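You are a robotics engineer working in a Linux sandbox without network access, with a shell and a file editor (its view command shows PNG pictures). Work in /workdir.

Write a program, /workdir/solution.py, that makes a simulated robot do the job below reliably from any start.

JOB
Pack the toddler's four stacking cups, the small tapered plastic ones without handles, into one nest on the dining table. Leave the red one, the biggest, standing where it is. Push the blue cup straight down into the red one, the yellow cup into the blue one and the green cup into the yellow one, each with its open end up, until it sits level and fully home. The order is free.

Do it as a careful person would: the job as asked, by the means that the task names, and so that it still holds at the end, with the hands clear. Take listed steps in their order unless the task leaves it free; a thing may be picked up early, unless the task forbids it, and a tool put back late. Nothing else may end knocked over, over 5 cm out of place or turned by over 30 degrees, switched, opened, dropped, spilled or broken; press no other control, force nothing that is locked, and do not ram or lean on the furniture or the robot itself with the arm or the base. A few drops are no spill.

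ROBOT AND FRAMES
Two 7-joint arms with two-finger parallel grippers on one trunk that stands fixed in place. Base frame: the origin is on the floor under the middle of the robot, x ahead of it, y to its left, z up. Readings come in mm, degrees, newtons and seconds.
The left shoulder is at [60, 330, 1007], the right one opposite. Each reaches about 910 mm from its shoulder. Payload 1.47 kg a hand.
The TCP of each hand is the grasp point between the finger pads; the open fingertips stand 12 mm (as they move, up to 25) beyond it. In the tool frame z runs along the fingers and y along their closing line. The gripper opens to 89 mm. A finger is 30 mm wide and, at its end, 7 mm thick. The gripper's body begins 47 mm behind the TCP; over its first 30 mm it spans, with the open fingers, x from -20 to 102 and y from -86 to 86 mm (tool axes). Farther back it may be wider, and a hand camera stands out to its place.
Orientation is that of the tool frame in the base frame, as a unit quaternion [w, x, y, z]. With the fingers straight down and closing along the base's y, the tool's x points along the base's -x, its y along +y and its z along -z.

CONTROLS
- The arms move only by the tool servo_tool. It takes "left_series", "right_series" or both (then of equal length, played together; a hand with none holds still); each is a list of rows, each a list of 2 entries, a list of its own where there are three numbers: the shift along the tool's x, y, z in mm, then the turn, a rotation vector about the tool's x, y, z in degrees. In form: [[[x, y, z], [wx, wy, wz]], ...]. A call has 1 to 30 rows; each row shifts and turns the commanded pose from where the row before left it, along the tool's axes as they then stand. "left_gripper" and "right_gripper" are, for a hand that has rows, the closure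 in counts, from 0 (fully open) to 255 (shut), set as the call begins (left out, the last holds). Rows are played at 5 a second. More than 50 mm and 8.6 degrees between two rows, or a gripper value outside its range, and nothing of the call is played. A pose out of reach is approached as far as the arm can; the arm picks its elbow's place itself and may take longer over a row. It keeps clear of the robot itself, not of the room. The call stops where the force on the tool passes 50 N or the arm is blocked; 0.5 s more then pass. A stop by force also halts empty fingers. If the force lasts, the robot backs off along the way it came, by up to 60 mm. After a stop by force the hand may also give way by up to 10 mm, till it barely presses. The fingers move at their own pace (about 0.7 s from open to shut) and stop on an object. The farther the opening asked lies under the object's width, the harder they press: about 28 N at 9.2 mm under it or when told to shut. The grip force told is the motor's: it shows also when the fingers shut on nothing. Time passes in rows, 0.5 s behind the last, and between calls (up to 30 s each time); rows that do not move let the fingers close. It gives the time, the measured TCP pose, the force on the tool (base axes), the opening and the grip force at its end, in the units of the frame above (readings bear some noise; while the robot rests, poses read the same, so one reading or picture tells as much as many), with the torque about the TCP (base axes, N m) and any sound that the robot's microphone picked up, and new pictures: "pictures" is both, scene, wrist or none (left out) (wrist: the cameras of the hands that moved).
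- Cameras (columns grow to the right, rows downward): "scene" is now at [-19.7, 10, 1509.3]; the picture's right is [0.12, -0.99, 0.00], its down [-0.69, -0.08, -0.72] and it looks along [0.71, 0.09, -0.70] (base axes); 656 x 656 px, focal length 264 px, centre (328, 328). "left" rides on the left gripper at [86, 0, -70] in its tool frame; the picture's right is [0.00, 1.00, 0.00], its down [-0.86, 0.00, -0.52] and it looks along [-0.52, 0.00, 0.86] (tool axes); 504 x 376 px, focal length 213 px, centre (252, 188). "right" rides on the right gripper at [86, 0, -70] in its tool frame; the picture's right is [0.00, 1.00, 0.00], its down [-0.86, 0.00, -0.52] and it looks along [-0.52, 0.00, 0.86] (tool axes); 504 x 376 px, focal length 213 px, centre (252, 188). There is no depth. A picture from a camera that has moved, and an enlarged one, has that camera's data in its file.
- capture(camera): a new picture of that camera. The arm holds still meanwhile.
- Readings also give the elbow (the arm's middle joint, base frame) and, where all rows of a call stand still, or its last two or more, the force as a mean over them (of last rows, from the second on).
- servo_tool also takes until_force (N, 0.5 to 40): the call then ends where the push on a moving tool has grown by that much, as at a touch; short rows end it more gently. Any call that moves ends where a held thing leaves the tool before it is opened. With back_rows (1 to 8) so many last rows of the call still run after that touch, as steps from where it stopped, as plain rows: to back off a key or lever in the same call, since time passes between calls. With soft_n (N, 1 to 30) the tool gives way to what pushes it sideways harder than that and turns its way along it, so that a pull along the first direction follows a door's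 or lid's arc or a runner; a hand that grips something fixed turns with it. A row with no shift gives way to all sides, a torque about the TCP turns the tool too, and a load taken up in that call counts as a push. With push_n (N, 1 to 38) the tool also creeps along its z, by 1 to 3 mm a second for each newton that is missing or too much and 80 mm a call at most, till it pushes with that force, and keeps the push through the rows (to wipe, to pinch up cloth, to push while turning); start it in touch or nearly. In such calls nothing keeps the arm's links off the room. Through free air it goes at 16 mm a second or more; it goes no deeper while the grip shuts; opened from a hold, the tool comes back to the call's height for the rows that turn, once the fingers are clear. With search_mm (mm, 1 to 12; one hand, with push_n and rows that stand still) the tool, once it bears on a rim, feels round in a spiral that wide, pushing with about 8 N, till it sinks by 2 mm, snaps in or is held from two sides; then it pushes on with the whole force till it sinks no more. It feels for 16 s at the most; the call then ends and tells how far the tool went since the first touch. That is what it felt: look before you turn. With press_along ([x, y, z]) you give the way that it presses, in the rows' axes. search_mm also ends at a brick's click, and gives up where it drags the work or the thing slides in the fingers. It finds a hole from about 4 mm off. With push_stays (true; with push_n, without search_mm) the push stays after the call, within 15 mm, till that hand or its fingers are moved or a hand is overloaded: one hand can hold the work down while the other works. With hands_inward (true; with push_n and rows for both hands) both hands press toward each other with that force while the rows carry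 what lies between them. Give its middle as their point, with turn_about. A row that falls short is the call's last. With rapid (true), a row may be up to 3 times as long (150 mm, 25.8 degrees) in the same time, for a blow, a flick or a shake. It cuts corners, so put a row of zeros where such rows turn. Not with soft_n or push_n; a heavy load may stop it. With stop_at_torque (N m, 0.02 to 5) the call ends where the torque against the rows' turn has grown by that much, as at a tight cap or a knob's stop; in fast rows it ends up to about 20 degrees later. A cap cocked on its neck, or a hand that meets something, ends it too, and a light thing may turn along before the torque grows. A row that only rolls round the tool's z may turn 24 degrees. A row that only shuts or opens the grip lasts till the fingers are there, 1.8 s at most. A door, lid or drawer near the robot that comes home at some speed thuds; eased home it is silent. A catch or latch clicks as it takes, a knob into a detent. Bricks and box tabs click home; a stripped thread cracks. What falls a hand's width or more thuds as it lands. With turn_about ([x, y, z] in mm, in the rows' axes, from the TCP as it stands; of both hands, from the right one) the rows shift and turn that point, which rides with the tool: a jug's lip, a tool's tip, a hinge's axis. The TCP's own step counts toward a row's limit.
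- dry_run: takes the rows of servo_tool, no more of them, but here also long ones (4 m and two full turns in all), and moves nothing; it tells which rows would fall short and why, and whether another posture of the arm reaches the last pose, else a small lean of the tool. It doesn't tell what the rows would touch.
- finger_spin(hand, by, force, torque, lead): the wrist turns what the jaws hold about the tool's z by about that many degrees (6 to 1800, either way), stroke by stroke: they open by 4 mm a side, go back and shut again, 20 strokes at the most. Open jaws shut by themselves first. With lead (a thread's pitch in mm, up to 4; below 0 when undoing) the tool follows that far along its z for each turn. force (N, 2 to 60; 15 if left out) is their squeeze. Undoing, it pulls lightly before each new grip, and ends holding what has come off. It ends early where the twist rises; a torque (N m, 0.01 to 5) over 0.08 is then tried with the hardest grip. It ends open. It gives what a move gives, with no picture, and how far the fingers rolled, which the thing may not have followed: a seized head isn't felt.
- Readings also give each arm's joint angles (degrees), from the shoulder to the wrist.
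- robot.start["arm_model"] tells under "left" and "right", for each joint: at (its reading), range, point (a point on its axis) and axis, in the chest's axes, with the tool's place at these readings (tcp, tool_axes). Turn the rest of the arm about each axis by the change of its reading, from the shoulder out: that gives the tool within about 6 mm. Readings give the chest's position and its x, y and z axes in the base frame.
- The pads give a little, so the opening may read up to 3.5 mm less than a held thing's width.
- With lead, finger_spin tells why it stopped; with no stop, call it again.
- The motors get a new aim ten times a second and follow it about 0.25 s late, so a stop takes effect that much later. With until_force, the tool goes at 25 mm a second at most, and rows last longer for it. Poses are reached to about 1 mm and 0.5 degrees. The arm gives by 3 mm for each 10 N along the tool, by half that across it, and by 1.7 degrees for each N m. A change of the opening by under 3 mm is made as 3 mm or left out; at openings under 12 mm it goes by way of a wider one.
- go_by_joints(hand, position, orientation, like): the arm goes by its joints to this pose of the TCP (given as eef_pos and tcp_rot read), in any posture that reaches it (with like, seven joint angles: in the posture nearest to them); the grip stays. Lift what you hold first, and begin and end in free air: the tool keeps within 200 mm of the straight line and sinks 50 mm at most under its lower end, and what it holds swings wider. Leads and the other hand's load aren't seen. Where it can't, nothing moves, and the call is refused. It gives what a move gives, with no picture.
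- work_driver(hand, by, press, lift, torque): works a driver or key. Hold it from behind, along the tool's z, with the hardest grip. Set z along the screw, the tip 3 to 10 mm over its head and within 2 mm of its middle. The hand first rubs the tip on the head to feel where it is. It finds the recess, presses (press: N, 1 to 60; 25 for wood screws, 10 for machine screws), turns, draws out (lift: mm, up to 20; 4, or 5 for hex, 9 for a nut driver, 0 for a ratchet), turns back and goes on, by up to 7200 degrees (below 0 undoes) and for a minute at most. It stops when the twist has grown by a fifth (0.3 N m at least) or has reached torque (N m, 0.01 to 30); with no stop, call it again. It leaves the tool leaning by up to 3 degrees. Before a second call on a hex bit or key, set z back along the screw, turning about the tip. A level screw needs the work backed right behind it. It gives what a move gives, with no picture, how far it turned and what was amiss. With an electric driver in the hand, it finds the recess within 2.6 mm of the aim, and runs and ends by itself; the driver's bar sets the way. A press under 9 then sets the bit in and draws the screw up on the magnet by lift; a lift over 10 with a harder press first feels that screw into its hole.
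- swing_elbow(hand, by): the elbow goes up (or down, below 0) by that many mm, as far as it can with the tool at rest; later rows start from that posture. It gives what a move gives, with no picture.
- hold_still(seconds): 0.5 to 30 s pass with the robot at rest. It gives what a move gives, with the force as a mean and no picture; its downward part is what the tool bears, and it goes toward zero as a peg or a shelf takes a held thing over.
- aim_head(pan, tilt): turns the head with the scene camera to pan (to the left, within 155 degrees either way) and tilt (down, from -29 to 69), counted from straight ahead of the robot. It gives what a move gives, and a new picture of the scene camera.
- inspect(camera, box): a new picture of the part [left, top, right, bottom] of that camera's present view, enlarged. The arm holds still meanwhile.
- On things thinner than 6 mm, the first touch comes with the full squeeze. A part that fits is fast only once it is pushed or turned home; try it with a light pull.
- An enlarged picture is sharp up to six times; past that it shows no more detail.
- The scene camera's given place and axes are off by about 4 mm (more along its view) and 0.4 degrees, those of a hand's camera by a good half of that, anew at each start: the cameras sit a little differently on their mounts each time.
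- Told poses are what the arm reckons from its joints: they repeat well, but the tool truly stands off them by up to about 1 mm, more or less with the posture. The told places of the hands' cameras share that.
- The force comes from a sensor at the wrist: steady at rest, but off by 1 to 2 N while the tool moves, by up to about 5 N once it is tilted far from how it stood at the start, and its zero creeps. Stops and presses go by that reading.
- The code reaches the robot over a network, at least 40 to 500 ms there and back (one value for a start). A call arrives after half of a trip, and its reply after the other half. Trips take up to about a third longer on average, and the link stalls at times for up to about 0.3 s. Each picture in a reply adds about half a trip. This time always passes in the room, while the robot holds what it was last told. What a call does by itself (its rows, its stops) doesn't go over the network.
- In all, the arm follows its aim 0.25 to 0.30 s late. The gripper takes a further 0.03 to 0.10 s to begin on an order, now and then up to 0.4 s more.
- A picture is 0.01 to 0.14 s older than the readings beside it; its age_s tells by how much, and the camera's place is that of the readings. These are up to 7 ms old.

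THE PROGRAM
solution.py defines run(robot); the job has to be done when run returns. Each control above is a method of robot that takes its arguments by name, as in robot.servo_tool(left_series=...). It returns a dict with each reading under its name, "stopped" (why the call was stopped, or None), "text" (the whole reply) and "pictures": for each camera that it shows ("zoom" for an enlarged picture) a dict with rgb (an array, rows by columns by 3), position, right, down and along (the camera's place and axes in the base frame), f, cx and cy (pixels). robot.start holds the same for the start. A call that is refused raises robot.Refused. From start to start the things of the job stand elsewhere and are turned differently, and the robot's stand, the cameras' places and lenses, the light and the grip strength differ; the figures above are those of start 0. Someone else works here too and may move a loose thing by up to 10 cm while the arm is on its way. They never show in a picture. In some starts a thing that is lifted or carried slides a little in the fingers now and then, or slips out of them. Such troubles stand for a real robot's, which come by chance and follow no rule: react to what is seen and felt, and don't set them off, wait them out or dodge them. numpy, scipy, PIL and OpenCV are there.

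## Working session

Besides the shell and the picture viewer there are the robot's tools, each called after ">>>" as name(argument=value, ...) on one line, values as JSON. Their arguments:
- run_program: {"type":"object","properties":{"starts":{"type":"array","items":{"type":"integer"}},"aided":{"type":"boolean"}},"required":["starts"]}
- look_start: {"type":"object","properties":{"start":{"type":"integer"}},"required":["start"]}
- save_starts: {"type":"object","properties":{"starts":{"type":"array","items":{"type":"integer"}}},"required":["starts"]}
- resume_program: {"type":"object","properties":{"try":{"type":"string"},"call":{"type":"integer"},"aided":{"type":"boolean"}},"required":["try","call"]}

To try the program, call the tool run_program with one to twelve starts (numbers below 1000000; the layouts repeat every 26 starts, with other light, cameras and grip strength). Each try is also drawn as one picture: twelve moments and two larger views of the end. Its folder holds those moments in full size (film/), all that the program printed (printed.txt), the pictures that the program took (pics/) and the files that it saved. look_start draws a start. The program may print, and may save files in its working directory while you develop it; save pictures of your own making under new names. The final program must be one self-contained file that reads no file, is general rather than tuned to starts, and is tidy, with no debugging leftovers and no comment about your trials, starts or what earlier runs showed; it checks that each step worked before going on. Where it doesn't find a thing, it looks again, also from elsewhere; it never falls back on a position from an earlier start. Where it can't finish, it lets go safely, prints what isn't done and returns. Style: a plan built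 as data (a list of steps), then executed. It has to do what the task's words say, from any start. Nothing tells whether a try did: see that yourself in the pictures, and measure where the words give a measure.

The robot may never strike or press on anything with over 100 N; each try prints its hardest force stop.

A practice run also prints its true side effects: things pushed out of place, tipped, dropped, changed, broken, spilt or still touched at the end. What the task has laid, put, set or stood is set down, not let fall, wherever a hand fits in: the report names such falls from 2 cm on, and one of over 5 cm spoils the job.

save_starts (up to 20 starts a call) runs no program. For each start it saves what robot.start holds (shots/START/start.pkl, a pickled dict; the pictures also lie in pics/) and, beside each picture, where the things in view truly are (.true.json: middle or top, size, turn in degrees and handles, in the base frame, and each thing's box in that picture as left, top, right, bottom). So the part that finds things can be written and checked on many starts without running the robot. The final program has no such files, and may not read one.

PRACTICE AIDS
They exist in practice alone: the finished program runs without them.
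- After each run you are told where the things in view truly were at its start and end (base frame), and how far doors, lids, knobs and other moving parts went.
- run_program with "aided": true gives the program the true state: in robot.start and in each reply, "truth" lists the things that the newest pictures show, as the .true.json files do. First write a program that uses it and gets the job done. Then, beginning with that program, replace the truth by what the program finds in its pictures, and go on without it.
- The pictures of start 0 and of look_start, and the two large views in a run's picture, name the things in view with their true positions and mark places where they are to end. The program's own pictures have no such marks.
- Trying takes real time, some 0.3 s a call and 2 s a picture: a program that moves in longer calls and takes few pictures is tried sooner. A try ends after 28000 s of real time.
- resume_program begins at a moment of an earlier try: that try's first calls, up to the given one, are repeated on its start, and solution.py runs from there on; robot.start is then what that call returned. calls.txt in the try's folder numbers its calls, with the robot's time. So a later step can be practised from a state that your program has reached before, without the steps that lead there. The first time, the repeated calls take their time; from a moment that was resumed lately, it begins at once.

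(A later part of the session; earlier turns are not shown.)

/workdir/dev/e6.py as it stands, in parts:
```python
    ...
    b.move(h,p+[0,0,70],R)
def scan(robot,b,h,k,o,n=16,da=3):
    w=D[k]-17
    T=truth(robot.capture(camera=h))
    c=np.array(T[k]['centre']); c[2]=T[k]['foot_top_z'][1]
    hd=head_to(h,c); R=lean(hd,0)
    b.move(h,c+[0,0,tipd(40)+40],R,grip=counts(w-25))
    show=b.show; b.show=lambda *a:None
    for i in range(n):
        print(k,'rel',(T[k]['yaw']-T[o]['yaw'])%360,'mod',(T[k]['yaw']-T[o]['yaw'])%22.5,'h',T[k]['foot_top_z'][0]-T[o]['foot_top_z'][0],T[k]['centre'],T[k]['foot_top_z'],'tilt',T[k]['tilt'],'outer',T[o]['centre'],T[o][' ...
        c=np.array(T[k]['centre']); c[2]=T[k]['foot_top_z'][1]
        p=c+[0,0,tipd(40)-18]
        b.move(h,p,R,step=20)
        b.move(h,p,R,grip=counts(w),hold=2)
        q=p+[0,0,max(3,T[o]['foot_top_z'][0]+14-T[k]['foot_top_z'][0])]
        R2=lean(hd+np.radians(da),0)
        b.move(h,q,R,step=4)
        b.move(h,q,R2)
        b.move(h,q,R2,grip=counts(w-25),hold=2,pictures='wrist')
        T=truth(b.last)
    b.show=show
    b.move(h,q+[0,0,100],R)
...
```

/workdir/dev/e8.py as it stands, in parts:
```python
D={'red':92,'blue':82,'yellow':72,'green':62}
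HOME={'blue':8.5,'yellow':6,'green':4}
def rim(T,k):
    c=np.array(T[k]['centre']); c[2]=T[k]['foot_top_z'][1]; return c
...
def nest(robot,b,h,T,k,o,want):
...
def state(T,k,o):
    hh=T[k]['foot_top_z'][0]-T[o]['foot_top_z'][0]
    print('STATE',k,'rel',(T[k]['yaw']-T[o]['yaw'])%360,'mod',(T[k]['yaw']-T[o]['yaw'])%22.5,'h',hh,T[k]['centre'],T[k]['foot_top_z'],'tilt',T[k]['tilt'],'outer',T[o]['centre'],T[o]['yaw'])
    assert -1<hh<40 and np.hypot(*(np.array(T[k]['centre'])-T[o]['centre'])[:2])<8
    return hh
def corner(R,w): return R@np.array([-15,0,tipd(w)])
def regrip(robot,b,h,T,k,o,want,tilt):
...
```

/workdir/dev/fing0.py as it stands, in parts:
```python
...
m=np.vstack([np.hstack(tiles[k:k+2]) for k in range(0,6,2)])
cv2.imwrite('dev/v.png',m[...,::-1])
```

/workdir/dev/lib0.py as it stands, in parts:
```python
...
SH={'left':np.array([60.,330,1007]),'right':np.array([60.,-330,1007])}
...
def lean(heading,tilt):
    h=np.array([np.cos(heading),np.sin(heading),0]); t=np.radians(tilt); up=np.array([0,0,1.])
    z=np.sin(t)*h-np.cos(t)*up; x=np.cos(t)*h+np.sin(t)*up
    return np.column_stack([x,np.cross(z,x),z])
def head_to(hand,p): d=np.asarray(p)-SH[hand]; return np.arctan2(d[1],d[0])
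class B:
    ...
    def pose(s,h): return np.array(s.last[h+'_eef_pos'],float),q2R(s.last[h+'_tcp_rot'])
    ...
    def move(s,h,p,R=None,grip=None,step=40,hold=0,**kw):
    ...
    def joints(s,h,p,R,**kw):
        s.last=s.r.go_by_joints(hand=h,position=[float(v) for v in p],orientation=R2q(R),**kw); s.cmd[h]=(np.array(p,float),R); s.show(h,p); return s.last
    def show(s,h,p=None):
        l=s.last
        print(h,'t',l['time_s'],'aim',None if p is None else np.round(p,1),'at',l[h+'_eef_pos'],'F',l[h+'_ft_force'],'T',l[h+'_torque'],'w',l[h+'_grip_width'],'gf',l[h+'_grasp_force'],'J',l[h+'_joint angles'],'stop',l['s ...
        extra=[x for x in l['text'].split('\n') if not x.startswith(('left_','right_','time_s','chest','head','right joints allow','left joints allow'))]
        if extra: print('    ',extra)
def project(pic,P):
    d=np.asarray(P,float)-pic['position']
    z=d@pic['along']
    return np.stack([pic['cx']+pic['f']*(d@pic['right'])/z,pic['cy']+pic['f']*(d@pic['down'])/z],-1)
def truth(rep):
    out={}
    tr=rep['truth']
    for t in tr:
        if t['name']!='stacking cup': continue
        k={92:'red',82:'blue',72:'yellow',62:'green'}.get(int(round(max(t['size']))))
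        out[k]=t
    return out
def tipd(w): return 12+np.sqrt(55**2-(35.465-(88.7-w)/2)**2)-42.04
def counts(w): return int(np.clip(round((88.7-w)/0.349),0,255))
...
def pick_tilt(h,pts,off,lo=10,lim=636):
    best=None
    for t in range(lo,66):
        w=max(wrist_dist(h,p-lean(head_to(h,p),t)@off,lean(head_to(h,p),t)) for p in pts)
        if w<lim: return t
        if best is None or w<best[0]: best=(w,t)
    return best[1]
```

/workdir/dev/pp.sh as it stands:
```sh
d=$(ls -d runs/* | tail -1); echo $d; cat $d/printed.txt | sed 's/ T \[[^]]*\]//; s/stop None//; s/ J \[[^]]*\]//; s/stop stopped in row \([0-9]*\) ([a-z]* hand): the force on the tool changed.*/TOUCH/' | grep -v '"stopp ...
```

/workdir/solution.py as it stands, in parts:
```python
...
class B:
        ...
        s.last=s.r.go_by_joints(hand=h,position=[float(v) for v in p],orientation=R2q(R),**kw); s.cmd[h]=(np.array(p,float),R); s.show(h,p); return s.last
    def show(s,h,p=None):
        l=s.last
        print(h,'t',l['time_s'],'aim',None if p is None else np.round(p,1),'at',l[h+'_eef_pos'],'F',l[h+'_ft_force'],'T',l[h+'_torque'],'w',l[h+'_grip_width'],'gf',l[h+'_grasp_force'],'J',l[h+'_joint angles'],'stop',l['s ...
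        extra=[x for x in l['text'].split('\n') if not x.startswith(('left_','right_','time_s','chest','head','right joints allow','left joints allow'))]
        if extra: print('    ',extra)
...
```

```bash
cd /workdir && python3 - <<'EOF'
s=open('dev/lib0.py').read()
s+='''
def resync(b,h,up=45):
    p,R=b.pose(h); b.cmd[h]=(p,b.cmd[h][1]); tol=b.tol; b.tol=99
    b.move(h,p+[0,0,up],None,hold=2); b.tol=tol
    b.cmd[h]=(b.pose(h)[0],b.cmd[h][1])
'''
open('dev/lib0.py','w').write(s)
EOF
cat > dev/e12.py <<'EOF'
def allst(T):
    print('   ',[(k,T[k]['centre'],T[k]['yaw']) for k in T if k in('red','blue')])
def pull(robot,b,h,T):
    k,o='blue','red'
    r=rim(T,o); r[:2]=T[k]['centre'][:2]; r[2]+=0.5
    R=lean(head_to(h,r),20); p=r-corner(R,D[k]-3)
    b.move(h,p+[0,0,25],R,grip=0,hold=3)
    b.move(h,p,R,step=3,until_force=3)
    b.move(h,p,R,grip=counts(D[k]-9),hold=4)
    b.move(h,p+[0,0,6],R,pictures='wrist'); T.update(truth(b.last)); allst(T)
    b.move(h,p+[0,0,6],R,hold=25,pictures='wrist'); T.update(truth(b.last)); allst(T)
    b.move(h,p,R,step=2,until_force=2)
    b.move(h,b.cmd[h][0],R,grip=0,hold=3)
    b.move(h,p+[0,0,25],R,pictures='wrist'); T.update(truth(b.last)); state(T,k,o)
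def push(robot,b,h,T,k,o,f):
    r=rim(T,k)
    R=lean(head_to(h,r),0); p=r-R@np.array([0,0,tipd(0)])
    b.move(h,p+[0,0,30],R,grip=255,hold=3)
    b.move(h,p+[0,0,-35],R,step=15,until_force=3)
    b.move(h,p+[0,0,-55],R,step=2,until_force=2)
    b.last=robot.servo_tool(**{h+'_series':[[[0,0,0],[0,0,0]]]*15},push_n=f); b.show(h)
    resync(b,h,50)
    b.move(h,p+[0,0,30],R,pictures='wrist')
    T.update(truth(b.last)); state(T,k,o)
def run(robot):
    b=B(robot); h='left'
    T=truth(robot.start)
    k,o='blue','red'
    hh=nest(robot,b,h,T,k,o,11.25)
    for i in range(4):
        if hh<HOME[k]+1.1: break
        hh=regrip(robot,b,h,T,k,o,11.25,20)
    for f in (0,5,10,20,32):
        print('FORCE',f)
        if f: push(robot,b,h,T,k,o,f)
        pull(robot,b,h,T)
EOF
(cat dev/lib0.py dev/e8.py dev/e12.py) > solution.py
```

```text
(no output)
```

>>> run_program(starts=[9], aided=true)

```text
start 9: the program ran to its end; ended at 164 s after 75 calls; force stops 0; side effects: none; picture: runs/028_start9/film.png
truly, at the start (base frame, mm): stacking cup middle [762.0, -39.0, 775.0], turned -19.0 degrees; stacking cup middle [616.0, 155.0, 778.0], turned -82.0 degrees; stacking cup middle [762.0, 226.0, 772.0], turned -127.0 degrees; stacking cup middle [552.0, -22.0, 769.0], turned -94.0 degrees
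truly, at the end (base frame, mm): stacking cup middle [627.0, 149.0, 784.0], turned -2.0 degrees; stacking cup middle [627.0, 149.0, 778.0], turned -82.0 degrees; stacking cup middle [762.0, 226.0, 772.0], turned -127.0 degrees; stacking cup middle [552.0, -22.0, 769.0], turned -94.0 degrees; salt shaker middle [1050.0, 50.0, 794.0], turned -90.0 degrees; mug middle [912.0, -204.0, 798.0], turned -50.0 degrees
truly, parts that move: lunch box lid turns from 0 (shut) to 130 (open) degrees: -0 at the start, -0 to -0 on the way, -0 at the end
-14.2, 97.0, 11.7, 46.7, -7.2] stop None
left t 145.4 aim [627.1 148.8 837.1] at [622.1, 151.2, 815.9] F [0.0, 0.1, -0.1] T [-0.02, -0.01, 0.0] w 0.0 gf 22.8 J [29.8, 33.5, -14.5, 97.6, 10.7, 50.1, -6.7] stop None
left t 146.5 aim [622.  151.  862.2] at [621.5, 151.3, 861.4] F [0.0, 0.2, -0.3] T [-0.03, 0.0, 0.0] w 0.0 gf 22.8 J [30.1, 29.5, -15.0, 95.8, 9.1, 55.7, -5.7] stop None
STATE blue rel 80.0 mod 12.5 h 9.0 [627.0, 149.0, 784.0] [759.0, 808.0] tilt 0 outer [627.0, 149.0, 778.0] -82.0
left t 148.5 aim [635.3 146.3 851.3] at [635.0, 146.1, 851.0] F [0.2, 0.1, 0.3] T [-0.05, 0.02, -0.03] w 88.8 gf 0.0 J [30.9, 23.0, -13.4, 115.0, 12.3, 23.0, -8.6] stop None
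left t 151.0 aim [635.3 146.3 826.3] at [635.3, 146.7, 825.7] F [0.2, 0.2, 0.5] T [-0.07, 0.02, -0.02] w 88.8 gf 0.1 J [29.7, 25.9, -11.9, 115.4, 13.7, 19.7, -9.8] stop None
left t 153.1 aim [635.3 146.3 826.3] at [635.4, 146.4, 826.7] F [1.1, 0.4, 3.0] T [0.02, 0.01, -0.06] w 76.2 gf 18.1 J [29.9, 25.8, -12.1, 115.6, 13.5, 19.5, -9.6] stop None
left t 154.0 aim [635.3 146.3 832.3] at [634.1, 146.5, 831.6] F [0.0, 0.3, 0.0] T [-0.07, -0.01, -0.03] w 76.2 gf 17.6 J [30.0, 25.0, -12.2, 115.7, 13.3, 20.2, -9.4] stop None
    [('blue', [626.0, 149.0, 788.0], -2.0), ('red', [625.0, 149.0, 778.0], -82.0)]
left t 160.0 aim [635.3 146.3 832.3] at [634.5, 146.5, 831.9] F [0.2, 0.3, -0.1] T [-0.08, 0.0, -0.04] w 76.2 gf 18.3 J [30.0, 25.0, -12.2, 115.7, 13.3, 20.2, -9.4] stop None
    [('blue', [626.0, 149.0, 789.0], -2.0), ('red', [626.0, 149.0, 778.0], -82.0)]
left t 161.7 aim [635.3 146.3 826.3] at [635.0, 146.6, 827.1] F [0.2, 0.1, 0.5] T [-0.03, -0.01, -0.03] w 76.2 gf 17.7 J [29.8, 25.7, -11.9, 115.6, 13.5, 19.6, -9.6] stop stopped in row 3 (left hand): the force on the tool changed by as much as was asked; the commanded pose now lies on the row's line, as far along as the tool got
     ["stopped in row 3 (left hand): the force on the tool changed by as much as was asked; the commanded pose now lies on the row's line, as far along as the tool got"]
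left t 163.2 aim [635.  146.6 827.1] at [635.0, 146.5, 827.1] F [0.1, 0.2, 0.5] T [-0.06, 0.01, -0.03] w 88.8 gf 0.0 J [29.8, 25.7, -11.9, 115.6, 13.5, 19.6, -9.6] stop None
left t 164.1 aim [635.3 146.3 851.3] at [634.9, 145.6, 851.0] F [0.0, 0.3, 0.3] T [-0.06, -0.01, -0.03] w 88.8 gf 0.1 J [30.7, 23.0, -13.1, 115.1, 11.9, 22.8, -8.2] stop None
STATE blue rel 80.0 mod 12.5 h 9.0 [627.0, 149.0, 784.0] [759.0, 808.0] tilt 0 outer [627.0, 149.0, 778.0] -82.0
```

```bash
cd /workdir && sh dev/pp.sh | awk '/FORCE 0/{f=1} f' | grep -v "aim.*w 0.0.*[^H]$\|w 88" | cut -c1-150 | head -70
```

```text
FORCE 0
left t 26.8 aim [624.3 152.4 826.3] at [623.3, 152.2, 826.5] F [0.4, 0.5, 2.9] w 77.0 gf 17.6 
left t 27.7 aim [624.3 152.4 832.3] at [623.2, 152.8, 831.3] F [0.1, 0.4, 0.1] w 77.0 gf 16.8 
    [('blue', [616.0, 155.0, 788.0], -2.0), ('red', [616.0, 155.0, 778.0], -82.0)]
left t 33.7 aim [624.3 152.4 832.3] at [623.3, 151.8, 832.0] F [0.2, 0.5, 0.1] w 77.0 gf 17.5 
    [('blue', [616.0, 154.0, 789.0], -2.0), ('red', [616.0, 154.0, 778.0], -82.0)]
left t 35.1 aim [624.3 152.4 826.3] at [623.8, 151.3, 826.8] F [0.2, 0.3, 1.1] w 76.2 gf 17.3 
STATE blue rel 80.0 mod 12.5 h 9.0 [617.0, 154.0, 784.0] [759.0, 808.0] tilt 0 outer [617.0, 154.0, 778.0] -82.0
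FORCE 5
left t 45.1 aim [617.  154.  777.2] at [616.4, 154.3, 787.1] F [0.0, 0.1, 0.4] w 0.0 gf 21.4 TOUCH
STATE blue rel 80.0 mod 12.5 h 9.0 [617.0, 153.0, 784.0] [759.0, 808.0] tilt 0 outer [617.0, 153.0, 778.0] -82.0
left t 57.6 aim [625.3 150.4 826.3] at [625.2, 150.4, 826.8] F [0.1, 0.0, 2.3] w 77.0 gf 17.8 
left t 58.5 aim [625.3 150.4 832.3] at [624.6, 150.7, 831.5] F [0.2, 0.4, -0.2] w 77.0 gf 17.7 
    [('blue', [617.0, 153.0, 788.0], -3.0), ('red', [617.0, 153.0, 778.0], -82.0)]
left t 64.5 aim [625.3 150.4 832.3] at [624.9, 150.5, 831.8] F [0.2, 0.4, -0.2] w 76.2 gf 17.8 
    [('blue', [617.0, 153.0, 789.0], -3.0), ('red', [617.0, 153.0, 778.0], -82.0)]
left t 66.3 aim [625.3 150.4 826.3] at [624.8, 150.4, 826.7] F [0.3, 0.4, 0.6] w 76.2 gf 18.1 TOUCH
STATE blue rel 80.0 mod 12.5 h 9.0 [617.0, 153.0, 784.0] [759.0, 808.0] tilt 0 outer [617.0, 153.0, 778.0] -82.0
FORCE 10
left t 76.1 aim [617.  153.  777.2] at [617.4, 153.4, 787.3] F [0.3, -0.1, 0.5] w 0.0 gf 22.6 TOUCH
STATE blue rel 80.0 mod 12.5 h 9.0 [619.0, 152.0, 784.0] [759.0, 808.0] tilt 0 outer [619.0, 152.0, 778.0] -82.0
left t 88.8 aim [627.3 149.3 826.3] at [626.1, 149.1, 827.3] F [0.4, 0.0, 0.7] w 76.2 gf 18.1 
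left t 89.8 aim [627.3 149.3 832.3] at [626.3, 149.7, 832.5] F [0.3, 0.4, -0.5] w 76.2 gf 17.4 
    [('blue', [618.0, 152.0, 789.0], -2.0), ('red', [618.0, 152.0, 783.0], -82.0)]
left t 95.8 aim [627.3 149.3 832.3] at [626.1, 149.6, 832.9] F [0.2, 0.3, -0.2] w 76.2 gf 17.4 
    [('blue', [618.0, 152.0, 789.0], -2.0), ('red', [618.0, 152.0, 778.0], -82.0)]
left t 97.8 aim [627.3 149.3 826.3] at [626.6, 149.6, 827.2] F [0.3, 0.2, 0.5] w 76.2 gf 17.7 TOUCH
STATE blue rel 80.0 mod 12.5 h 9.0 [619.0, 152.0, 784.0] [759.0, 808.0] tilt 0 outer [619.0, 152.0, 778.0] -82.0
FORCE 20
left t 107.7 aim [619.  152.  777.2] at [619.1, 151.8, 787.2] F [0.1, 0.2, 0.3] w 0.0 gf 22.7 TOUCH
STATE blue rel 80.0 mod 12.5 h 9.0 [622.0, 151.0, 784.0] [759.0, 808.0] tilt 0 outer [622.0, 151.0, 778.0] -82.0
left t 121.9 aim [630.3 148.3 826.3] at [629.6, 148.7, 826.7] F [0.5, 0.7, 2.6] w 76.2 gf 17.3 
left t 122.8 aim [630.3 148.3 832.3] at [628.8, 148.3, 831.4] F [0.2, 0.3, 0.0] w 76.2 gf 17.6 
    [('blue', [622.0, 150.0, 788.0], -2.0), ('red', [622.0, 151.0, 778.0], -82.0)]
left t 128.8 aim [630.3 148.3 832.3] at [629.1, 148.5, 831.6] F [0.3, 0.3, 0.0] w 76.2 gf 17.6 
    [('blue', [622.0, 151.0, 788.0], -2.0), ('red', [622.0, 151.0, 778.0], -82.0)]
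left t 130.4 aim [630.3 148.3 826.3] at [629.6, 148.5, 826.8] F [0.5, 0.3, 0.6] w 76.2 gf 17.5 TOUCH
STATE blue rel 80.0 mod 12.5 h 9.0 [622.0, 151.0, 784.0] [759.0, 808.0] tilt 0 outer [622.0, 151.0, 778.0] -82.0
FORCE 32
left t 140.2 aim [622.  151.  777.2] at [622.2, 150.4, 787.2] F [0.2, 0.0, 0.6] w 0.0 gf 21.8 TOUCH
STATE blue rel 80.0 mod 12.5 h 9.0 [627.0, 149.0, 784.0] [759.0, 808.0] tilt 0 outer [627.0, 149.0, 778.0] -82.0
left t 153.1 aim [635.3 146.3 826.3] at [635.4, 146.4, 826.7] F [1.1, 0.4, 3.0] w 76.2 gf 18.1 
left t 154.0 aim [635.3 146.3 832.3] at [634.1, 146.5, 831.6] F [0.0, 0.3, 0.0] w 76.2 gf 17.6 
    [('blue', [626.0, 149.0, 788.0], -2.0), ('red', [625.0, 149.0, 778.0], -82.0)]
left t 160.0 aim [635.3 146.3 832.3] at [634.5, 146.5, 831.9] F [0.2, 0.3, -0.1] w 76.2 gf 18.3 
    [('blue', [626.0, 149.0, 789.0], -2.0), ('red', [626.0, 149.0, 778.0], -82.0)]
left t 161.7 aim [635.3 146.3 826.3] at [635.0, 146.6, 827.1] F [0.2, 0.1, 0.5] w 76.2 gf 17.7 TOUCH
STATE blue rel 80.0 mod 12.5 h 9.0 [627.0, 149.0, 784.0] [759.0, 808.0] tilt 0 outer [627.0, 149.0, 778.0] -82.0
```

```bash
cd /workdir && sed 's/n=16,da=3/n=11,da=3/; s/^    def show(s,h,p=None):/    def show(s,h,p=None):\n        assert "passed its limit" not in s.last["text"] and "out of reach" not in s.last["text"]\n        return/' runs/010_start9/solution.py > solution.py && grep -n "def show" -A3 solution.py
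```

```text
34:    def show(s,h,p=None):
35-        assert "passed its limit" not in s.last["text"] and "out of reach" not in s.last["text"]
36-        return
37-        l=s.last
```

>>> run_program(starts=[9], aided=true)

```text
start 9: the program ran to its end; ended at 287 s after 213 calls; force stops 0; side effects: none; picture: runs/029_start9/film.png
truly, at the start (base frame, mm): stacking cup middle [762.0, -39.0, 775.0], turned -19.0 degrees; stacking cup middle [616.0, 155.0, 778.0], turned -82.0 degrees; stacking cup middle [762.0, 226.0, 772.0], turned -127.0 degrees; stacking cup middle [552.0, -22.0, 769.0], turned -94.0 degrees
truly, at the end (base frame, mm): stacking cup middle [582.0, 171.0, 784.0], turned -32.0 degrees; stacking cup middle [582.0, 171.0, 778.0], turned -111.0 degrees; stacking cup middle [582.0, 171.0, 787.0], turned -131.0 degrees; stacking cup middle [582.0, 171.0, 788.0], turned -76.0 degrees
truly, parts that move: lunch box lid turns from 0 (shut) to 130 (open) degrees: -0 at the start, -0 to -0 on the way, -0 at the end
6.0, 163.0, 784.0] [759.0, 808.0] tilt 0 outer [596.0, 163.0, 778.0] -99.0
tilt 10
yellow rel 246.0 mod 21.0 h 12.0 [595.0, 164.0, 794.0] [771.0, 816.0] tilt 1 outer [595.0, 163.0, 784.0] -19.0
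yellow rel 250.0 mod 2.5 h 13.0 [595.0, 164.0, 794.0] [772.0, 816.0] tilt 0 outer [595.0, 164.0, 784.0] -17.0
yellow rel 253.0 mod 5.5 h 12.0 [595.0, 164.0, 793.0] [771.0, 815.0] tilt 0 outer [595.0, 164.0, 784.0] -17.0
yellow rel 255.0 mod 7.5 h 10.0 [595.0, 165.0, 791.0] [769.0, 813.0] tilt 0 outer [595.0, 165.0, 784.0] -17.0
yellow rel 260.0 mod 12.5 h 6.0 [594.0, 165.0, 787.0] [765.0, 809.0] tilt 0 outer [594.0, 165.0, 784.0] -18.0
yellow rel 260.0 mod 12.5 h 6.0 [593.0, 166.0, 787.0] [765.0, 809.0] tilt 0 outer [593.0, 166.0, 784.0] -20.0
yellow rel 260.0 mod 12.5 h 6.0 [592.0, 166.0, 787.0] [765.0, 809.0] tilt 0 outer [592.0, 166.0, 784.0] -21.0
yellow rel 260.0 mod 12.5 h 6.0 [591.0, 166.0, 787.0] [765.0, 809.0] tilt 0 outer [591.0, 166.0, 784.0] -22.0
yellow rel 260.0 mod 12.5 h 6.0 [590.0, 166.0, 787.0] [765.0, 809.0] tilt 0 outer [590.0, 166.0, 784.0] -24.0
yellow rel 260.0 mod 12.5 h 6.0 [590.0, 166.0, 787.0] [765.0, 809.0] tilt 0 outer [590.0, 166.0, 784.0] -24.0
yellow rel 260.0 mod 12.5 h 6.0 [591.0, 166.0, 787.0] [765.0, 809.0] tilt 0 outer [591.0, 166.0, 784.0] -25.0
tilt 10
green rel 55.0 mod 10.0 h 5.0 [592.0, 166.0, 788.0] [770.0, 807.0] tilt 0 outer [592.0, 166.0, 787.0] -125.0
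green rel 58.0 mod 13.0 h 6.0 [591.0, 167.0, 790.0] [771.0, 809.0] tilt 0 outer [591.0, 167.0, 787.0] -126.0
green rel 55.0 mod 10.0 h 4.0 [590.0, 167.0, 788.0] [769.0, 807.0] tilt 0 outer [590.0, 167.0, 787.0] -125.0
green rel 55.0 mod 10.0 h 4.0 [589.0, 168.0, 788.0] [769.0, 807.0] tilt 0 outer [589.0, 168.0, 787.0] -126.0
green rel 55.0 mod 10.0 h 4.0 [588.0, 168.0, 788.0] [769.0, 807.0] tilt 0 outer [588.0, 168.0, 787.0] -127.0
green rel 55.0 mod 10.0 h 4.0 [587.0, 169.0, 788.0] [769.0, 807.0] tilt 0 outer [587.0, 169.0, 787.0] -128.0
green rel 54.0 mod 9.0 h 4.0 [586.0, 170.0, 788.0] [769.0, 807.0] tilt 0 outer [586.0, 169.0, 787.0] -128.0
green rel 55.0 mod 10.0 h 4.0 [585.0, 171.0, 788.0] [769.0, 807.0] tilt 0 outer [585.0, 171.0, 787.0] -129.0
green rel 55.0 mod 10.0 h 4.0 [585.0, 171.0, 788.0] [769.0, 807.0] tilt 0 outer [585.0, 171.0, 787.0] -130.0
green rel 55.0 mod 10.0 h 4.0 [584.0, 171.0, 788.0] [769.0, 807.0] tilt 0 outer [584.0, 171.0, 787.0] -131.0
green rel 55.0 mod 10.0 h 4.0 [583.0, 171.0, 788.0] [769.0, 807.0] tilt 0 outer [583.0, 171.0, 787.0] -131.0
```

```bash
mkdir -p /workdir/src && cd /workdir && cat > dev/c1.py <<'EOF'
def run(robot):
    b=B(robot); b.show=lambda *a:None
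    PARK={'left':np.array([330.,450,1080]),'right':np.array([330.,-450,1080])}
    out=[]
    for h in SH: b.joints(h,PARK[h],lean(0,20))
    r=robot.aim_head(pan=5,tilt=45); T=truth(r); out.append(dict(kind='scene',pic=r['pictures']['scene'],truth=r['truth']))
    pic=r['pictures']['scene']
    u=project(pic,[[450,-300,750],[450,480,750],[1050,-300,800],[1050,480,800]])
    box=[int(v) for v in (*u.min(0),*u.max(0))]; print(box)
    r=robot.inspect(camera='scene',box=box); out.append(dict(kind='zoom',pic=r['pictures']['zoom'],truth=r['truth']))
    D={'red':92,'blue':82,'yellow':72,'green':62}
    for h in SH:
        for k in D:
            c=np.array(T[k]['centre']); c[2]=T[k]['foot_top_z'][1]
            if np.hypot(*(c-SH[h])[:2])>(876 if h=='left' else 850): continue
            off=np.array([-4,0,4.])
            tilt=pick_tilt(h,[c+[0,0,50],c+[0,0,130]],off)
            R=lean(head_to(h,c),tilt); p=c-R@off
            b.move(h,p+[0,0,130],R,step=50)
            b.move(h,p+[0,0,50],R,pictures='wrist',hold=1)
            l=b.last; out.append(dict(kind='wrist',cup=k,hand=h,tilt=tilt,pic=l['pictures'][h],truth=l['truth'],pos=l[h+'_eef_pos'],rot=l[h+'_tcp_rot'],w=l[h+'_grip_width']))
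            print(h,k,tilt,l[h+'_joint angles'],np.round(np.array(l[h+'_eef_pos'])-p-[0,0,50],1))
            T.update(truth(l))
            b.move(h,p+[0,0,130],R)
        b.move(h,PARK[h],lean(0,20),step=50)
    pickle.dump(out,open('data.pkl','wb'))
EOF
cat dev/lib0.py dev/c1.py > solution.py
```

```text
(no output)
```

>>> run_program(starts=[0,1,2,3,4,5,6,7,8,10,11,12], aided=true)

```text
start 0: the program ran to its end; ended at 63 s after 27 calls; force stops 0; side effects: none; picture: runs/030_start0/film.png
truly, at the start (base frame, mm): stacking cup middle [603.0, -15.0, 775.0], turned -28.0 degrees; stacking cup middle [784.0, -85.0, 778.0], turned -2.0 degrees; stacking cup middle [886.0, 173.0, 772.0], turned 150.0 degrees; stacking cup middle [734.0, 30.0, 769.0], turned -2.0 degrees
truly, at the end (base frame, mm): stacking cup middle [603.0, -15.0, 775.0], turned -28.0 degrees; stacking cup middle [784.0, -85.0, 778.0], turned -2.0 degrees; stacking cup middle [886.0, 173.0, 772.0], turned 150.0 degrees; stacking cup middle [734.0, 30.0, 769.0], turned -2.0 degrees
truly, parts that move: lunch box lid turns from 0 (shut) to 130 (open) degrees: -0 at the start, -0 to -0 on the way, -0 at the end
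[201, 269, 436, 397]
left red 36 [14.7, 68.2, 33.2, 48.8, -43.7, 35.2, 17.6] [-0.5 -0.4  0.7]
left blue 10 [-1.0, 42.3, 43.3, 90.5, -36.3, 50.7, 21.2] [-0.1 -0.8 -0.2]
left yellow 38 [-2.9, 69.7, 29.7, 48.2, -41.8, 30.8, 17.8] [ 0.  -0.7 -0.6]
left green 11 [7.0, 61.2, 35.4, 54.2, -34.8, 62.1, 13.7] [-0.6 -0.3  0.2]
right red 18 [8.2, 57.6, 20.6, 55.4, -21.5, 51.9, 9.1] [-0.   0.3  0.2]
right blue 10 [6.6, 34.0, 28.1, 96.3, -21.8, 44.7, 13.9] [-0.4  0.1 -0.1]
right green 17 [16.0, 60.0, 24.1, 54.6, -25.4, 52.1, 10.2] [ 0.1 -0.1  0.8]

start 1: the program ran to its end; ended at 56 s after 30 calls; force stops 0; side effects: none; picture: runs/030_start1/film.png
truly, at the start (base frame, mm): stacking cup middle [703.0, -46.0, 775.0], turned 7.0 degrees; stacking cup middle [783.0, 71.0, 778.0], turned -10.0 degrees; stacking cup middle [635.0, 255.0, 772.0], turned -102.0 degrees; stacking cup middle [601.0, -36.0, 769.0], turned 112.0 degrees
truly, at the end (base frame, mm): stacking cup middle [667.0, -114.0, 775.0], turned 6.0 degrees; stacking cup middle [783.0, 71.0, 778.0], turned -10.0 degrees; stacking cup middle [635.0, 255.0, 772.0], turned -102.0 degrees; stacking cup middle [601.0, -36.0, 769.0], turned 112.0 degrees
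truly, parts that move: lunch box lid turns from 0 (shut) to 130 (open) degrees: -0 at the start, -0 to -0 on the way, -0 at the end
[180, 260, 454, 409]
left red 19 [1.7, 61.3, 36.8, 55.0, -38.3, 54.0, 15.2] [-0.4 -0.4 -0.6]
left blue 14 [11.2, 60.3, 38.6, 56.6, -38.5, 59.5, 15.6] [-0.4 -0.2 -0.4]
left yellow 10 [-29.3, 29.2, 40.4, 109.0, -28.0, 40.9, 18.3] [-0.   0.4  0.8]
left green 10 [2.3, 45.1, 42.4, 87.6, -37.5, 51.1, 21.2] [-0.1 -0.7 -0. ]
right red 34 [18.1, 64.3, 22.0, 51.6, -29.5, 33.8, 13.1] [-0.5  0.5 -0.8]
right blue 10 [-3.0, 37.3, 28.3, 91.0, -22.7, 47.1, 13.5] [0.2 0.2 0.2]
right yellow 32 [32.4, 65.4, 26.8, 51.7, -34.5, 36.5, 14.8] [-0.7 -0.5  0.6]
right green 10 [1.6, 33.8, 31.3, 99.9, -24.8, 42.7, 15.6] [ 0.3 -0.5  0.6]

start 2: the program ran to its end; ended at 51 s after 27 calls; force stops 0; side effects: none; picture: runs/030_start2/film.png
truly, at the start (base frame, mm): stacking cup middle [652.0, -106.0, 775.0], turned 171.0 degrees; stacking cup middle [820.0, -30.0, 778.0], turned -87.0 degrees; stacking cup middle [874.0, 214.0, 772.0], turned 144.0 degrees; stacking cup middle [620.0, 100.0, 769.0], turned 158.0 degrees
truly, at the end (base frame, mm): stacking cup middle [652.0, -200.0, 775.0], turned 170.0 degrees; stacking cup middle [820.0, -30.0, 778.0], turned -87.0 degrees; stacking cup middle [874.0, 214.0, 772.0], turned 144.0 degrees; stacking cup middle [620.0, 100.0, 769.0], turned 158.0 degrees
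truly, parts that move: lunch box lid turns from 0 (shut) to 130 (open) degrees: -0 at the start, -0 to -0 on the way, -0 at the end
[184, 262, 449, 407]
left red 38 [11.7, 68.6, 29.7, 48.3, -41.6, 31.8, 18.1] [ 0.4  0.2 -0.3]
left blue 11 [18.0, 60.5, 38.0, 54.9, -36.6, 63.1, 14.3] [-0.  -0.4 -0.6]
left yellow 32 [-6.1, 66.9, 30.6, 50.2, -39.3, 37.9, 16.2] [-0.7 -0.1  0.2]
left green 10 [-13.6, 35.6, 41.8, 102.2, -33.4, 44.1, 21.4] [-0.4 -0.2 -0.2]
right red 31 [6.6, 65.6, 32.1, 50.6, -39.7, 40.3, 16.1] [ 0.5 -0.1  0.1]
right blue 10 [-22.7, 34.1, 41.0, 101.6, -30.9, 44.9, 19.8] [ 0.5  0.3 -0.4]
right green 10 [13.4, 55.7, 40.7, 67.7, -38.5, 59.1, 17.6] [ 0.5 -0.1 -0.3]

start 3: the program ran to its end; ended at 41 s after 21 calls; force stops 0; side effects: none; picture: runs/030_start3/film.png
truly, at the start (base frame, mm): stacking cup middle [894.0, 67.0, 775.0], turned 37.0 degrees; stacking cup middle [613.0, 217.0, 778.0], turned -14.0 degrees; stacking cup middle [924.0, 193.0, 772.0], turned -75.0 degrees; stacking cup middle [755.0, 167.0, 769.0], turned 157.0 degrees
truly, at the end (base frame, mm): stacking cup middle [894.0, 67.0, 775.0], turned 37.0 degrees; stacking cup middle [613.0, 217.0, 778.0], turned -14.0 degrees; stacking cup middle [924.0, 193.0, 772.0], turned -75.0 degrees; stacking cup middle [755.0, 167.0, 769.0], turned 157.0 degrees
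truly, parts that move: lunch box lid turns from 0 (shut) to 130 (open) degrees: -0 at the start, -0 to -0 on the way, -0 at the end
[207, 272, 431, 394]
left red 10 [-36.6, 30.4, 53.1, 111.7, -35.5, 44.0, 23.6] [-0.3  0.7 -0.5]
left blue 52 [4.2, 77.7, 31.6, 40.7, -56.3, 17.2, 27.1] [ 0.1 -0.5 -0.1]
left yellow 53 [-3.9, 78.4, 29.8, 40.4, -56.3, 15.1, 27.8] [0.8 0.3 0.3]
left green 10 [-10.8, 58.2, 43.0, 64.5, -41.3, 60.9, 18.0] [ 0.4 -0.1 -0.7]
right red 21 [-111.3, -70.0, 121.9, 51.2, 61.1, 60.3, -20.6] [-0.2  0.1  0.2]

start 4: the program ran to its end; ended at 55 s after 30 calls; force stops 0; side effects: none; picture: runs/030_start4/film.png
truly, at the start (base frame, mm): stacking cup middle [597.0, 41.0, 775.0], turned 14.0 degrees; stacking cup middle [841.0, -2.0, 778.0], turned -111.0 degrees; stacking cup middle [648.0, 195.0, 772.0], turned 76.0 degrees; stacking cup middle [543.0, 187.0, 769.0], turned -78.0 degrees
truly, at the end (base frame, mm): stacking cup middle [597.0, 41.0, 775.0], turned 14.0 degrees; stacking cup middle [841.0, -2.0, 778.0], turned -111.0 degrees; stacking cup middle [648.0, 195.0, 772.0], turned 76.0 degrees; stacking cup middle [543.0, 187.0, 769.0], turned -78.0 degrees
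truly, parts that move: lunch box lid turns from 0 (shut) to 130 (open) degrees: -0 at the start, -0 to -0 on the way, -0 at the end
[207, 272, 430, 394]
left red 41 [15.1, 66.8, 15.8, 49.8, -24.6, 24.5, 11.8] [-0.1 -0.2 -0. ]
left blue 10 [6.1, 30.1, 25.5, 101.5, -18.4, 42.3, 11.7] [-0.6 -0.1 -0.4]
left yellow 10 [-5.6, 28.6, 20.9, 103.6, -15.1, 40.4, 9.7] [-0.2  0.1  0.4]
left green 10 [-7.3, 12.4, 23.9, 128.1, -9.4, 31.0, 6.6] [-0.3 -0.3  0.3]
right red 40 [15.5, 66.6, 14.9, 49.3, -22.6, 26.0, 10.7] [-0.5  0.   0.1]
right blue 10 [15.9, 37.8, 23.7, 89.0, -19.2, 47.0, 11.4] [-0.6 -0.5 -0.7]
right yellow 23 [31.4, 61.2, 20.9, 53.3, -23.6, 45.7, 9.7] [-0.7 -0.  -0.2]
right green 10 [31.3, 51.0, 25.1, 68.8, -23.8, 54.6, 11.7] [-0.4  0.4  0.1]

start 5: the program ran to its end; ended at 48 s after 24 calls; force stops 0; side effects: none; picture: runs/030_start5/film.png
truly, at the start (base frame, mm): stacking cup middle [640.0, -27.0, 775.0], turned -142.0 degrees; stacking cup middle [805.0, 95.0, 778.0], turned 140.0 degrees; stacking cup middle [590.0, 356.0, 772.0], turned -114.0 degrees; stacking cup middle [652.0, 202.0, 769.0], turned 103.0 degrees
truly, at the end (base frame, mm): stacking cup middle [603.0, 28.0, 775.0], turned -142.0 degrees; stacking cup middle [805.0, 95.0, 778.0], turned 140.0 degrees; stacking cup middle [590.0, 356.0, 772.0], turned -114.0 degrees; stacking cup middle [652.0, 202.0, 769.0], turned 103.0 degrees
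truly, parts that move: lunch box lid turns from 0 (shut) to 130 (open) degrees: -0 at the start, -0 to -0 on the way, -0 at the end
[173, 256, 460, 412]
left red 22 [33.4, 61.6, -32.5, 54.0, 35.6, 50.0, -14.2] [-0.4 -0.  -0.9]
left blue 10 [55.3, 46.4, -34.1, 78.7, 30.2, 53.4, -16.0] [-0.6  0.7 -0.8]
left yellow 10 [46.7, 23.6, -51.5, 120.8, 30.2, 37.3, -21.2] [-0.3  0.5  0.1]
left green 10 [48.1, 35.7, -41.8, 101.9, 32.9, 44.3, -20.9] [-0.2  0.1  0.6]
right blue 10 [-102.4, -57.2, 114.3, 85.9, 59.0, 63.5, -30.6] [ 0.6 -0.1 -0.3]
right green 25 [-114.2, -73.6, 120.9, 50.3, 66.6, 55.0, -22.2] [ 0.4 -0.7  0.1]

start 6: the program ran to its end; ended at 64 s after 30 calls; force stops 0; side effects: none; picture: runs/030_start6/film.png
truly, at the start (base frame, mm): stacking cup middle [586.0, -60.0, 775.0], turned 18.0 degrees; stacking cup middle [812.0, 10.0, 778.0], turned -79.0 degrees; stacking cup middle [730.0, 144.0, 772.0], turned 111.0 degrees; stacking cup middle [744.0, -121.0, 769.0], turned -137.0 degrees
truly, at the end (base frame, mm): stacking cup middle [586.0, -60.0, 775.0], turned 18.0 degrees; stacking cup middle [812.0, 10.0, 778.0], turned -79.0 degrees; stacking cup middle [730.0, 144.0, 772.0], turned 111.0 degrees; stacking cup middle [744.0, -121.0, 769.0], turned -137.0 degrees
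truly, parts that move: lunch box lid turns from 0 (shut) to 130 (open) degrees: -0 at the start, -0 to -0 on the way, -0 at the end
[199, 269, 437, 399]
left red 31 [7.7, 65.8, 32.7, 50.6, -40.0, 40.2, 16.0] [0.5 0.1 0. ]
left blue 10 [3.9, 44.7, 43.8, 86.9, -37.5, 52.4, 21.0] [ 0.2 -0.1  0.4]
left yellow 10 [-8.5, 51.2, 37.5, 72.8, -34.4, 56.3, 16.7] [-0.1 -0.   0.6]
left green 31 [18.2, 68.0, 33.3, 49.6, -42.2, 39.5, 16.9] [0.1 0.8 0.8]
right red 34 [14.3, 63.5, 19.7, 52.7, -26.4, 33.0, 11.9] [-0.2 -0.2 -1. ]
right blue 10 [0.5, 27.6, 29.6, 106.3, -20.0, 40.9, 13.2] [-0.2 -0.2 -0. ]
right yellow 32 [24.2, 64.9, 22.6, 51.4, -29.2, 35.5, 12.5] [0.6 0.2 1. ]
right green 10 [2.6, 52.7, 24.2, 65.4, -22.9, 56.0, 10.9] [-0.3 -0.5  0.1]

start 7: the program ran to its end; ended at 55 s after 30 calls; force stops 0; side effects: none; picture: runs/030_start7/film.png
truly, at the start (base frame, mm): stacking cup middle [829.0, 70.0, 775.0], turned -118.0 degrees; stacking cup middle [839.0, -54.0, 778.0], turned -93.0 degrees; stacking cup middle [665.0, 114.0, 772.0], turned -30.0 degrees; stacking cup middle [530.0, 46.0, 769.0], turned -80.0 degrees
truly, at the end (base frame, mm): stacking cup middle [775.0, 92.0, 775.0], turned -116.0 degrees; stacking cup middle [839.0, -54.0, 778.0], turned -93.0 degrees; stacking cup middle [665.0, 114.0, 772.0], turned -30.0 degrees; stacking cup middle [530.0, 46.0, 769.0], turned -80.0 degrees
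truly, parts that move: lunch box lid turns from 0 (shut) to 130 (open) degrees: -0 at the start, -0 to -0 on the way, -0 at the end
[208, 273, 429, 393]
left red 48 [-134.7, -81.3, 124.9, 40.2, 78.0, 30.1, -27.8] [0.4 0.6 0.6]
left blue 30 [-137.2, -74.8, 119.0, 49.5, 70.7, 51.3, -23.4] [ 0.5  0.1 -0.1]
left yellow 10 [-114.3, -56.8, 113.8, 89.0, 59.9, 62.4, -31.9] [-0.7  0.2 -0.1]
left green 10 [-86.4, -46.5, 107.9, 113.4, 58.6, 53.4, -37.4] [-0.2 -0.7 -0.1]
right red 34 [10.6, 63.6, 17.7, 52.1, -24.2, 32.8, 11.2] [ 0.4  0.1 -0.3]
right blue 35 [20.4, 65.1, 20.4, 51.5, -28.2, 31.5, 12.9] [ 0.5 -0.2 -0.9]
right yellow 15 [24.3, 57.4, 22.5, 57.4, -23.0, 53.7, 9.6] [ 1.  -0.9 -0.8]
right green 10 [13.5, 30.6, 28.4, 103.9, -21.4, 40.3, 14.2] [-0.   0.6 -0.6]

start 8: the program ran to its end; ended at 55 s after 27 calls; force stops 0; side effects: none; picture: runs/030_start8/film.png
truly, at the start (base frame, mm): stacking cup middle [756.0, -91.0, 775.0], turned -28.0 degrees; stacking cup middle [738.0, 174.0, 778.0], turned 164.0 degrees; stacking cup middle [883.0, 225.0, 772.0], turned -132.0 degrees; stacking cup middle [584.0, -131.0, 769.0], turned -78.0 degrees
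truly, at the end (base frame, mm): stacking cup middle [756.0, -91.0, 775.0], turned -28.0 degrees; stacking cup middle [738.0, 174.0, 778.0], turned 164.0 degrees; stacking cup middle [883.0, 225.0, 772.0], turned -132.0 degrees; stacking cup middle [584.0, -131.0, 769.0], turned -78.0 degrees
truly, parts that move: lunch box lid turns from 0 (shut) to 130 (open) degrees: -0 at the start, -0 to -0 on the way, -0 at the end
[183, 261, 451, 407]
left red 10 [-10.1, 50.3, 36.5, 71.7, -32.6, 57.7, 15.9] [ 0.  -0.5 -0.5]
left blue 30 [15.8, 66.0, 33.2, 50.7, -40.7, 41.5, 16.4] [ 0.2 -0.   0.6]
left yellow 34 [-6.8, 68.3, 30.9, 48.8, -40.1, 36.0, 16.1] [-0.5  0.   0.1]
left green 10 [16.0, 53.7, 40.7, 71.4, -37.9, 57.4, 18.2] [ 0.5 -0.7  0.7]
right red 39 [25.3, 68.2, 24.5, 47.8, -35.0, 29.7, 15.4] [-0.3  0.  -0.6]
right blue 12 [4.3, 57.0, 28.0, 57.3, -27.0, 59.0, 11.1] [ 0.6 -0.2  0.9]
right green 10 [-10.9, 24.4, 33.7, 114.5, -22.4, 36.8, 15.4] [ 0.1  0.5 -0.1]

start 10: the program ran to its end; ended at 39 s after 21 calls; force stops 0; side effects: none; picture: runs/030_start10/film.png
truly, at the start (base frame, mm): stacking cup middle [859.0, -69.0, 775.0], turned 89.0 degrees; stacking cup middle [601.0, 9.0, 778.0], turned 41.0 degrees; stacking cup middle [880.0, 218.0, 772.0], turned 128.0 degrees; stacking cup middle [770.0, 201.0, 769.0], turned 8.0 degrees
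truly, at the end (base frame, mm): stacking cup middle [859.0, -69.0, 775.0], turned 89.0 degrees; stacking cup middle [601.0, 9.0, 778.0], turned 41.0 degrees; stacking cup middle [880.0, 218.0, 772.0], turned 128.0 degrees; stacking cup middle [770.0, 201.0, 769.0], turned 8.0 degrees
truly, parts that move: lunch box lid turns from 0 (shut) to 130 (open) degrees: -0 at the start, -0 to -0 on the way, -0 at the end
[174, 258, 458, 412]
left red 10 [-101.1, -53.4, 113.4, 92.5, 57.4, 61.3, -31.7] [-0.2  0.4 -0.1]
left yellow 34 [-149.1, -76.9, 119.7, 47.7, 73.4, 46.4, -24.5] [-0.8  0.5 -0.2]
left green 10 [-140.4, -69.5, 115.2, 58.5, 63.1, 71.9, -23.3] [-0.1  0.8  0.1]
right red 10 [3.2, 38.1, 36.3, 92.0, -28.9, 48.9, 17.1] [ 0.8 -0.2  0.6]
right blue 38 [6.5, 67.7, 24.0, 49.1, -34.1, 29.6, 14.9] [ 0.6 -1.1 -0. ]

start 11: the program ran to its end; ended at 46 s after 24 calls; force stops 0; side effects: none; picture: runs/030_start11/film.png
truly, at the start (base frame, mm): stacking cup middle [598.0, 137.0, 775.0], turned 10.0 degrees; stacking cup middle [855.0, 6.0, 778.0], turned 135.0 degrees; stacking cup middle [725.0, 132.0, 772.0], turned -49.0 degrees; stacking cup middle [829.0, 150.0, 769.0], turned 72.0 degrees
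truly, at the end (base frame, mm): stacking cup middle [598.0, 137.0, 775.0], turned 10.0 degrees; stacking cup middle [855.0, 6.0, 778.0], turned 135.0 degrees; stacking cup middle [725.0, 132.0, 772.0], turned -49.0 degrees; stacking cup middle [829.0, 150.0, 769.0], turned 72.0 degrees
truly, parts that move: lunch box lid turns from 0 (shut) to 130 (open) degrees: -0 at the start, -0 to -0 on the way, -0 at the end
[207, 273, 430, 394]
left red 44 [15.8, 68.9, 13.0, 47.5, -21.7, 20.9, 10.6] [ 0.2 -0.5  0.3]
left blue 10 [-0.9, 22.4, 22.0, 112.0, -13.0, 37.5, 8.8] [-0.3 -0.5  0.4]
left yellow 10 [4.7, 46.0, 17.4, 74.3, -15.5, 52.0, 8.1] [-0.   0.2  0.4]
left green 23 [5.0, 61.6, 16.4, 52.4, -18.7, 44.9, 7.6] [0.  0.1 0.3]
right blue 10 [-107.0, -66.8, 114.9, 63.0, 61.8, 71.0, -24.0] [-0.5  0.6  0.8]
right yellow 29 [-120.8, -75.9, 117.3, 49.0, 72.1, 52.4, -23.0] [-0.6  2.4  0.9]

start 12: the program ran to its end; ended at 45 s after 24 calls; force stops 0; side effects: none; picture: runs/030_start12/film.png
truly, at the start (base frame, mm): stacking cup middle [723.0, -49.0, 775.0], turned -90.0 degrees; stacking cup middle [837.0, 60.0, 778.0], turned -106.0 degrees; stacking cup middle [660.0, 254.0, 772.0], turned 140.0 degrees; stacking cup middle [805.0, 264.0, 769.0], turned -21.0 degrees
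truly, at the end (base frame, mm): stacking cup middle [723.0, -49.0, 775.0], turned -90.0 degrees; stacking cup middle [837.0, 60.0, 778.0], turned -106.0 degrees; stacking cup middle [660.0, 254.0, 772.0], turned 140.0 degrees; stacking cup middle [805.0, 264.0, 769.0], turned -21.0 degrees
truly, parts that move: lunch box lid turns from 0 (shut) to 130 (open) degrees: -0 at the start, -0 to -0 on the way, -0 at the end
[173, 256, 460, 413]
left red 33 [8.9, 63.3, 20.4, 52.4, -26.7, 34.4, 11.7] [0.4 0.3 0.4]
left blue 18 [17.0, 58.4, 24.8, 56.2, -26.1, 51.6, 11.1] [ 0.2 -0.2 -0.3]
left yellow 10 [-14.6, 29.5, 24.6, 103.3, -18.0, 40.7, 11.7] [-0.1  0.2  0.2]
left green 14 [-4.8, 57.4, 19.0, 56.8, -19.6, 54.4, 8.1] [-0.2 -0.3  0.2]
right blue 10 [-129.7, -64.2, 123.7, 59.5, 53.5, 68.7, -20.9] [ 0.  -0.6  0.4]
right yellow 37 [-115.7, -74.7, 130.4, 46.7, 64.3, 38.9, -23.3] [0.6 0.1 0.6]
```

```bash
cd /workdir && cat > dev/data.py <<'EOF'
import pickle,glob,numpy as np,cv2
def load(pat='runs/030_start*/data.pkl'):
    out={}
    for f in sorted(glob.glob(pat)):
        out[int(f.split('start')[1].split('/')[0])]=pickle.load(open(f,'rb'))
    return dict(sorted(out.items()))
def grid(tiles,n,path):
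    h=max(t.shape[0] for t in tiles); w=max(t.shape[1] for t in tiles)
    tiles=[np.pad(t,((0,h-t.shape[0]),(0,w-t.shape[1]),(0,0))) for t in tiles]
    while len(tiles)%n: tiles.append(tiles[0]*0)
    cv2.imwrite(path,np.vstack([np.hstack(tiles[k:k+n]) for k in range(0,len(tiles),n)])[...,::-1])
def cups(tr):
    return {{92:'red',82:'blue',72:'yellow',62:'green'}.get(int(round(max(t['size'])))):t for t in tr if t['name']=='stacking cup'}
EOF
python3 - <<'EOF'
import sys; sys.path.insert(0,'dev')
from data import *
D=load(); t=[]
for s,d in D.items():
    im=d[1]['pic']['rgb'][100:560].copy(); im=cv2.resize(im,None,fx=.62,fy=.62,interpolation=cv2.INTER_AREA); cv2.putText(im,str(s),(5,25),0,1,(255,255,255),2); t.append(im)
grid(t,4,'dev/v.png')
EOF
```

```text
(no output)
```

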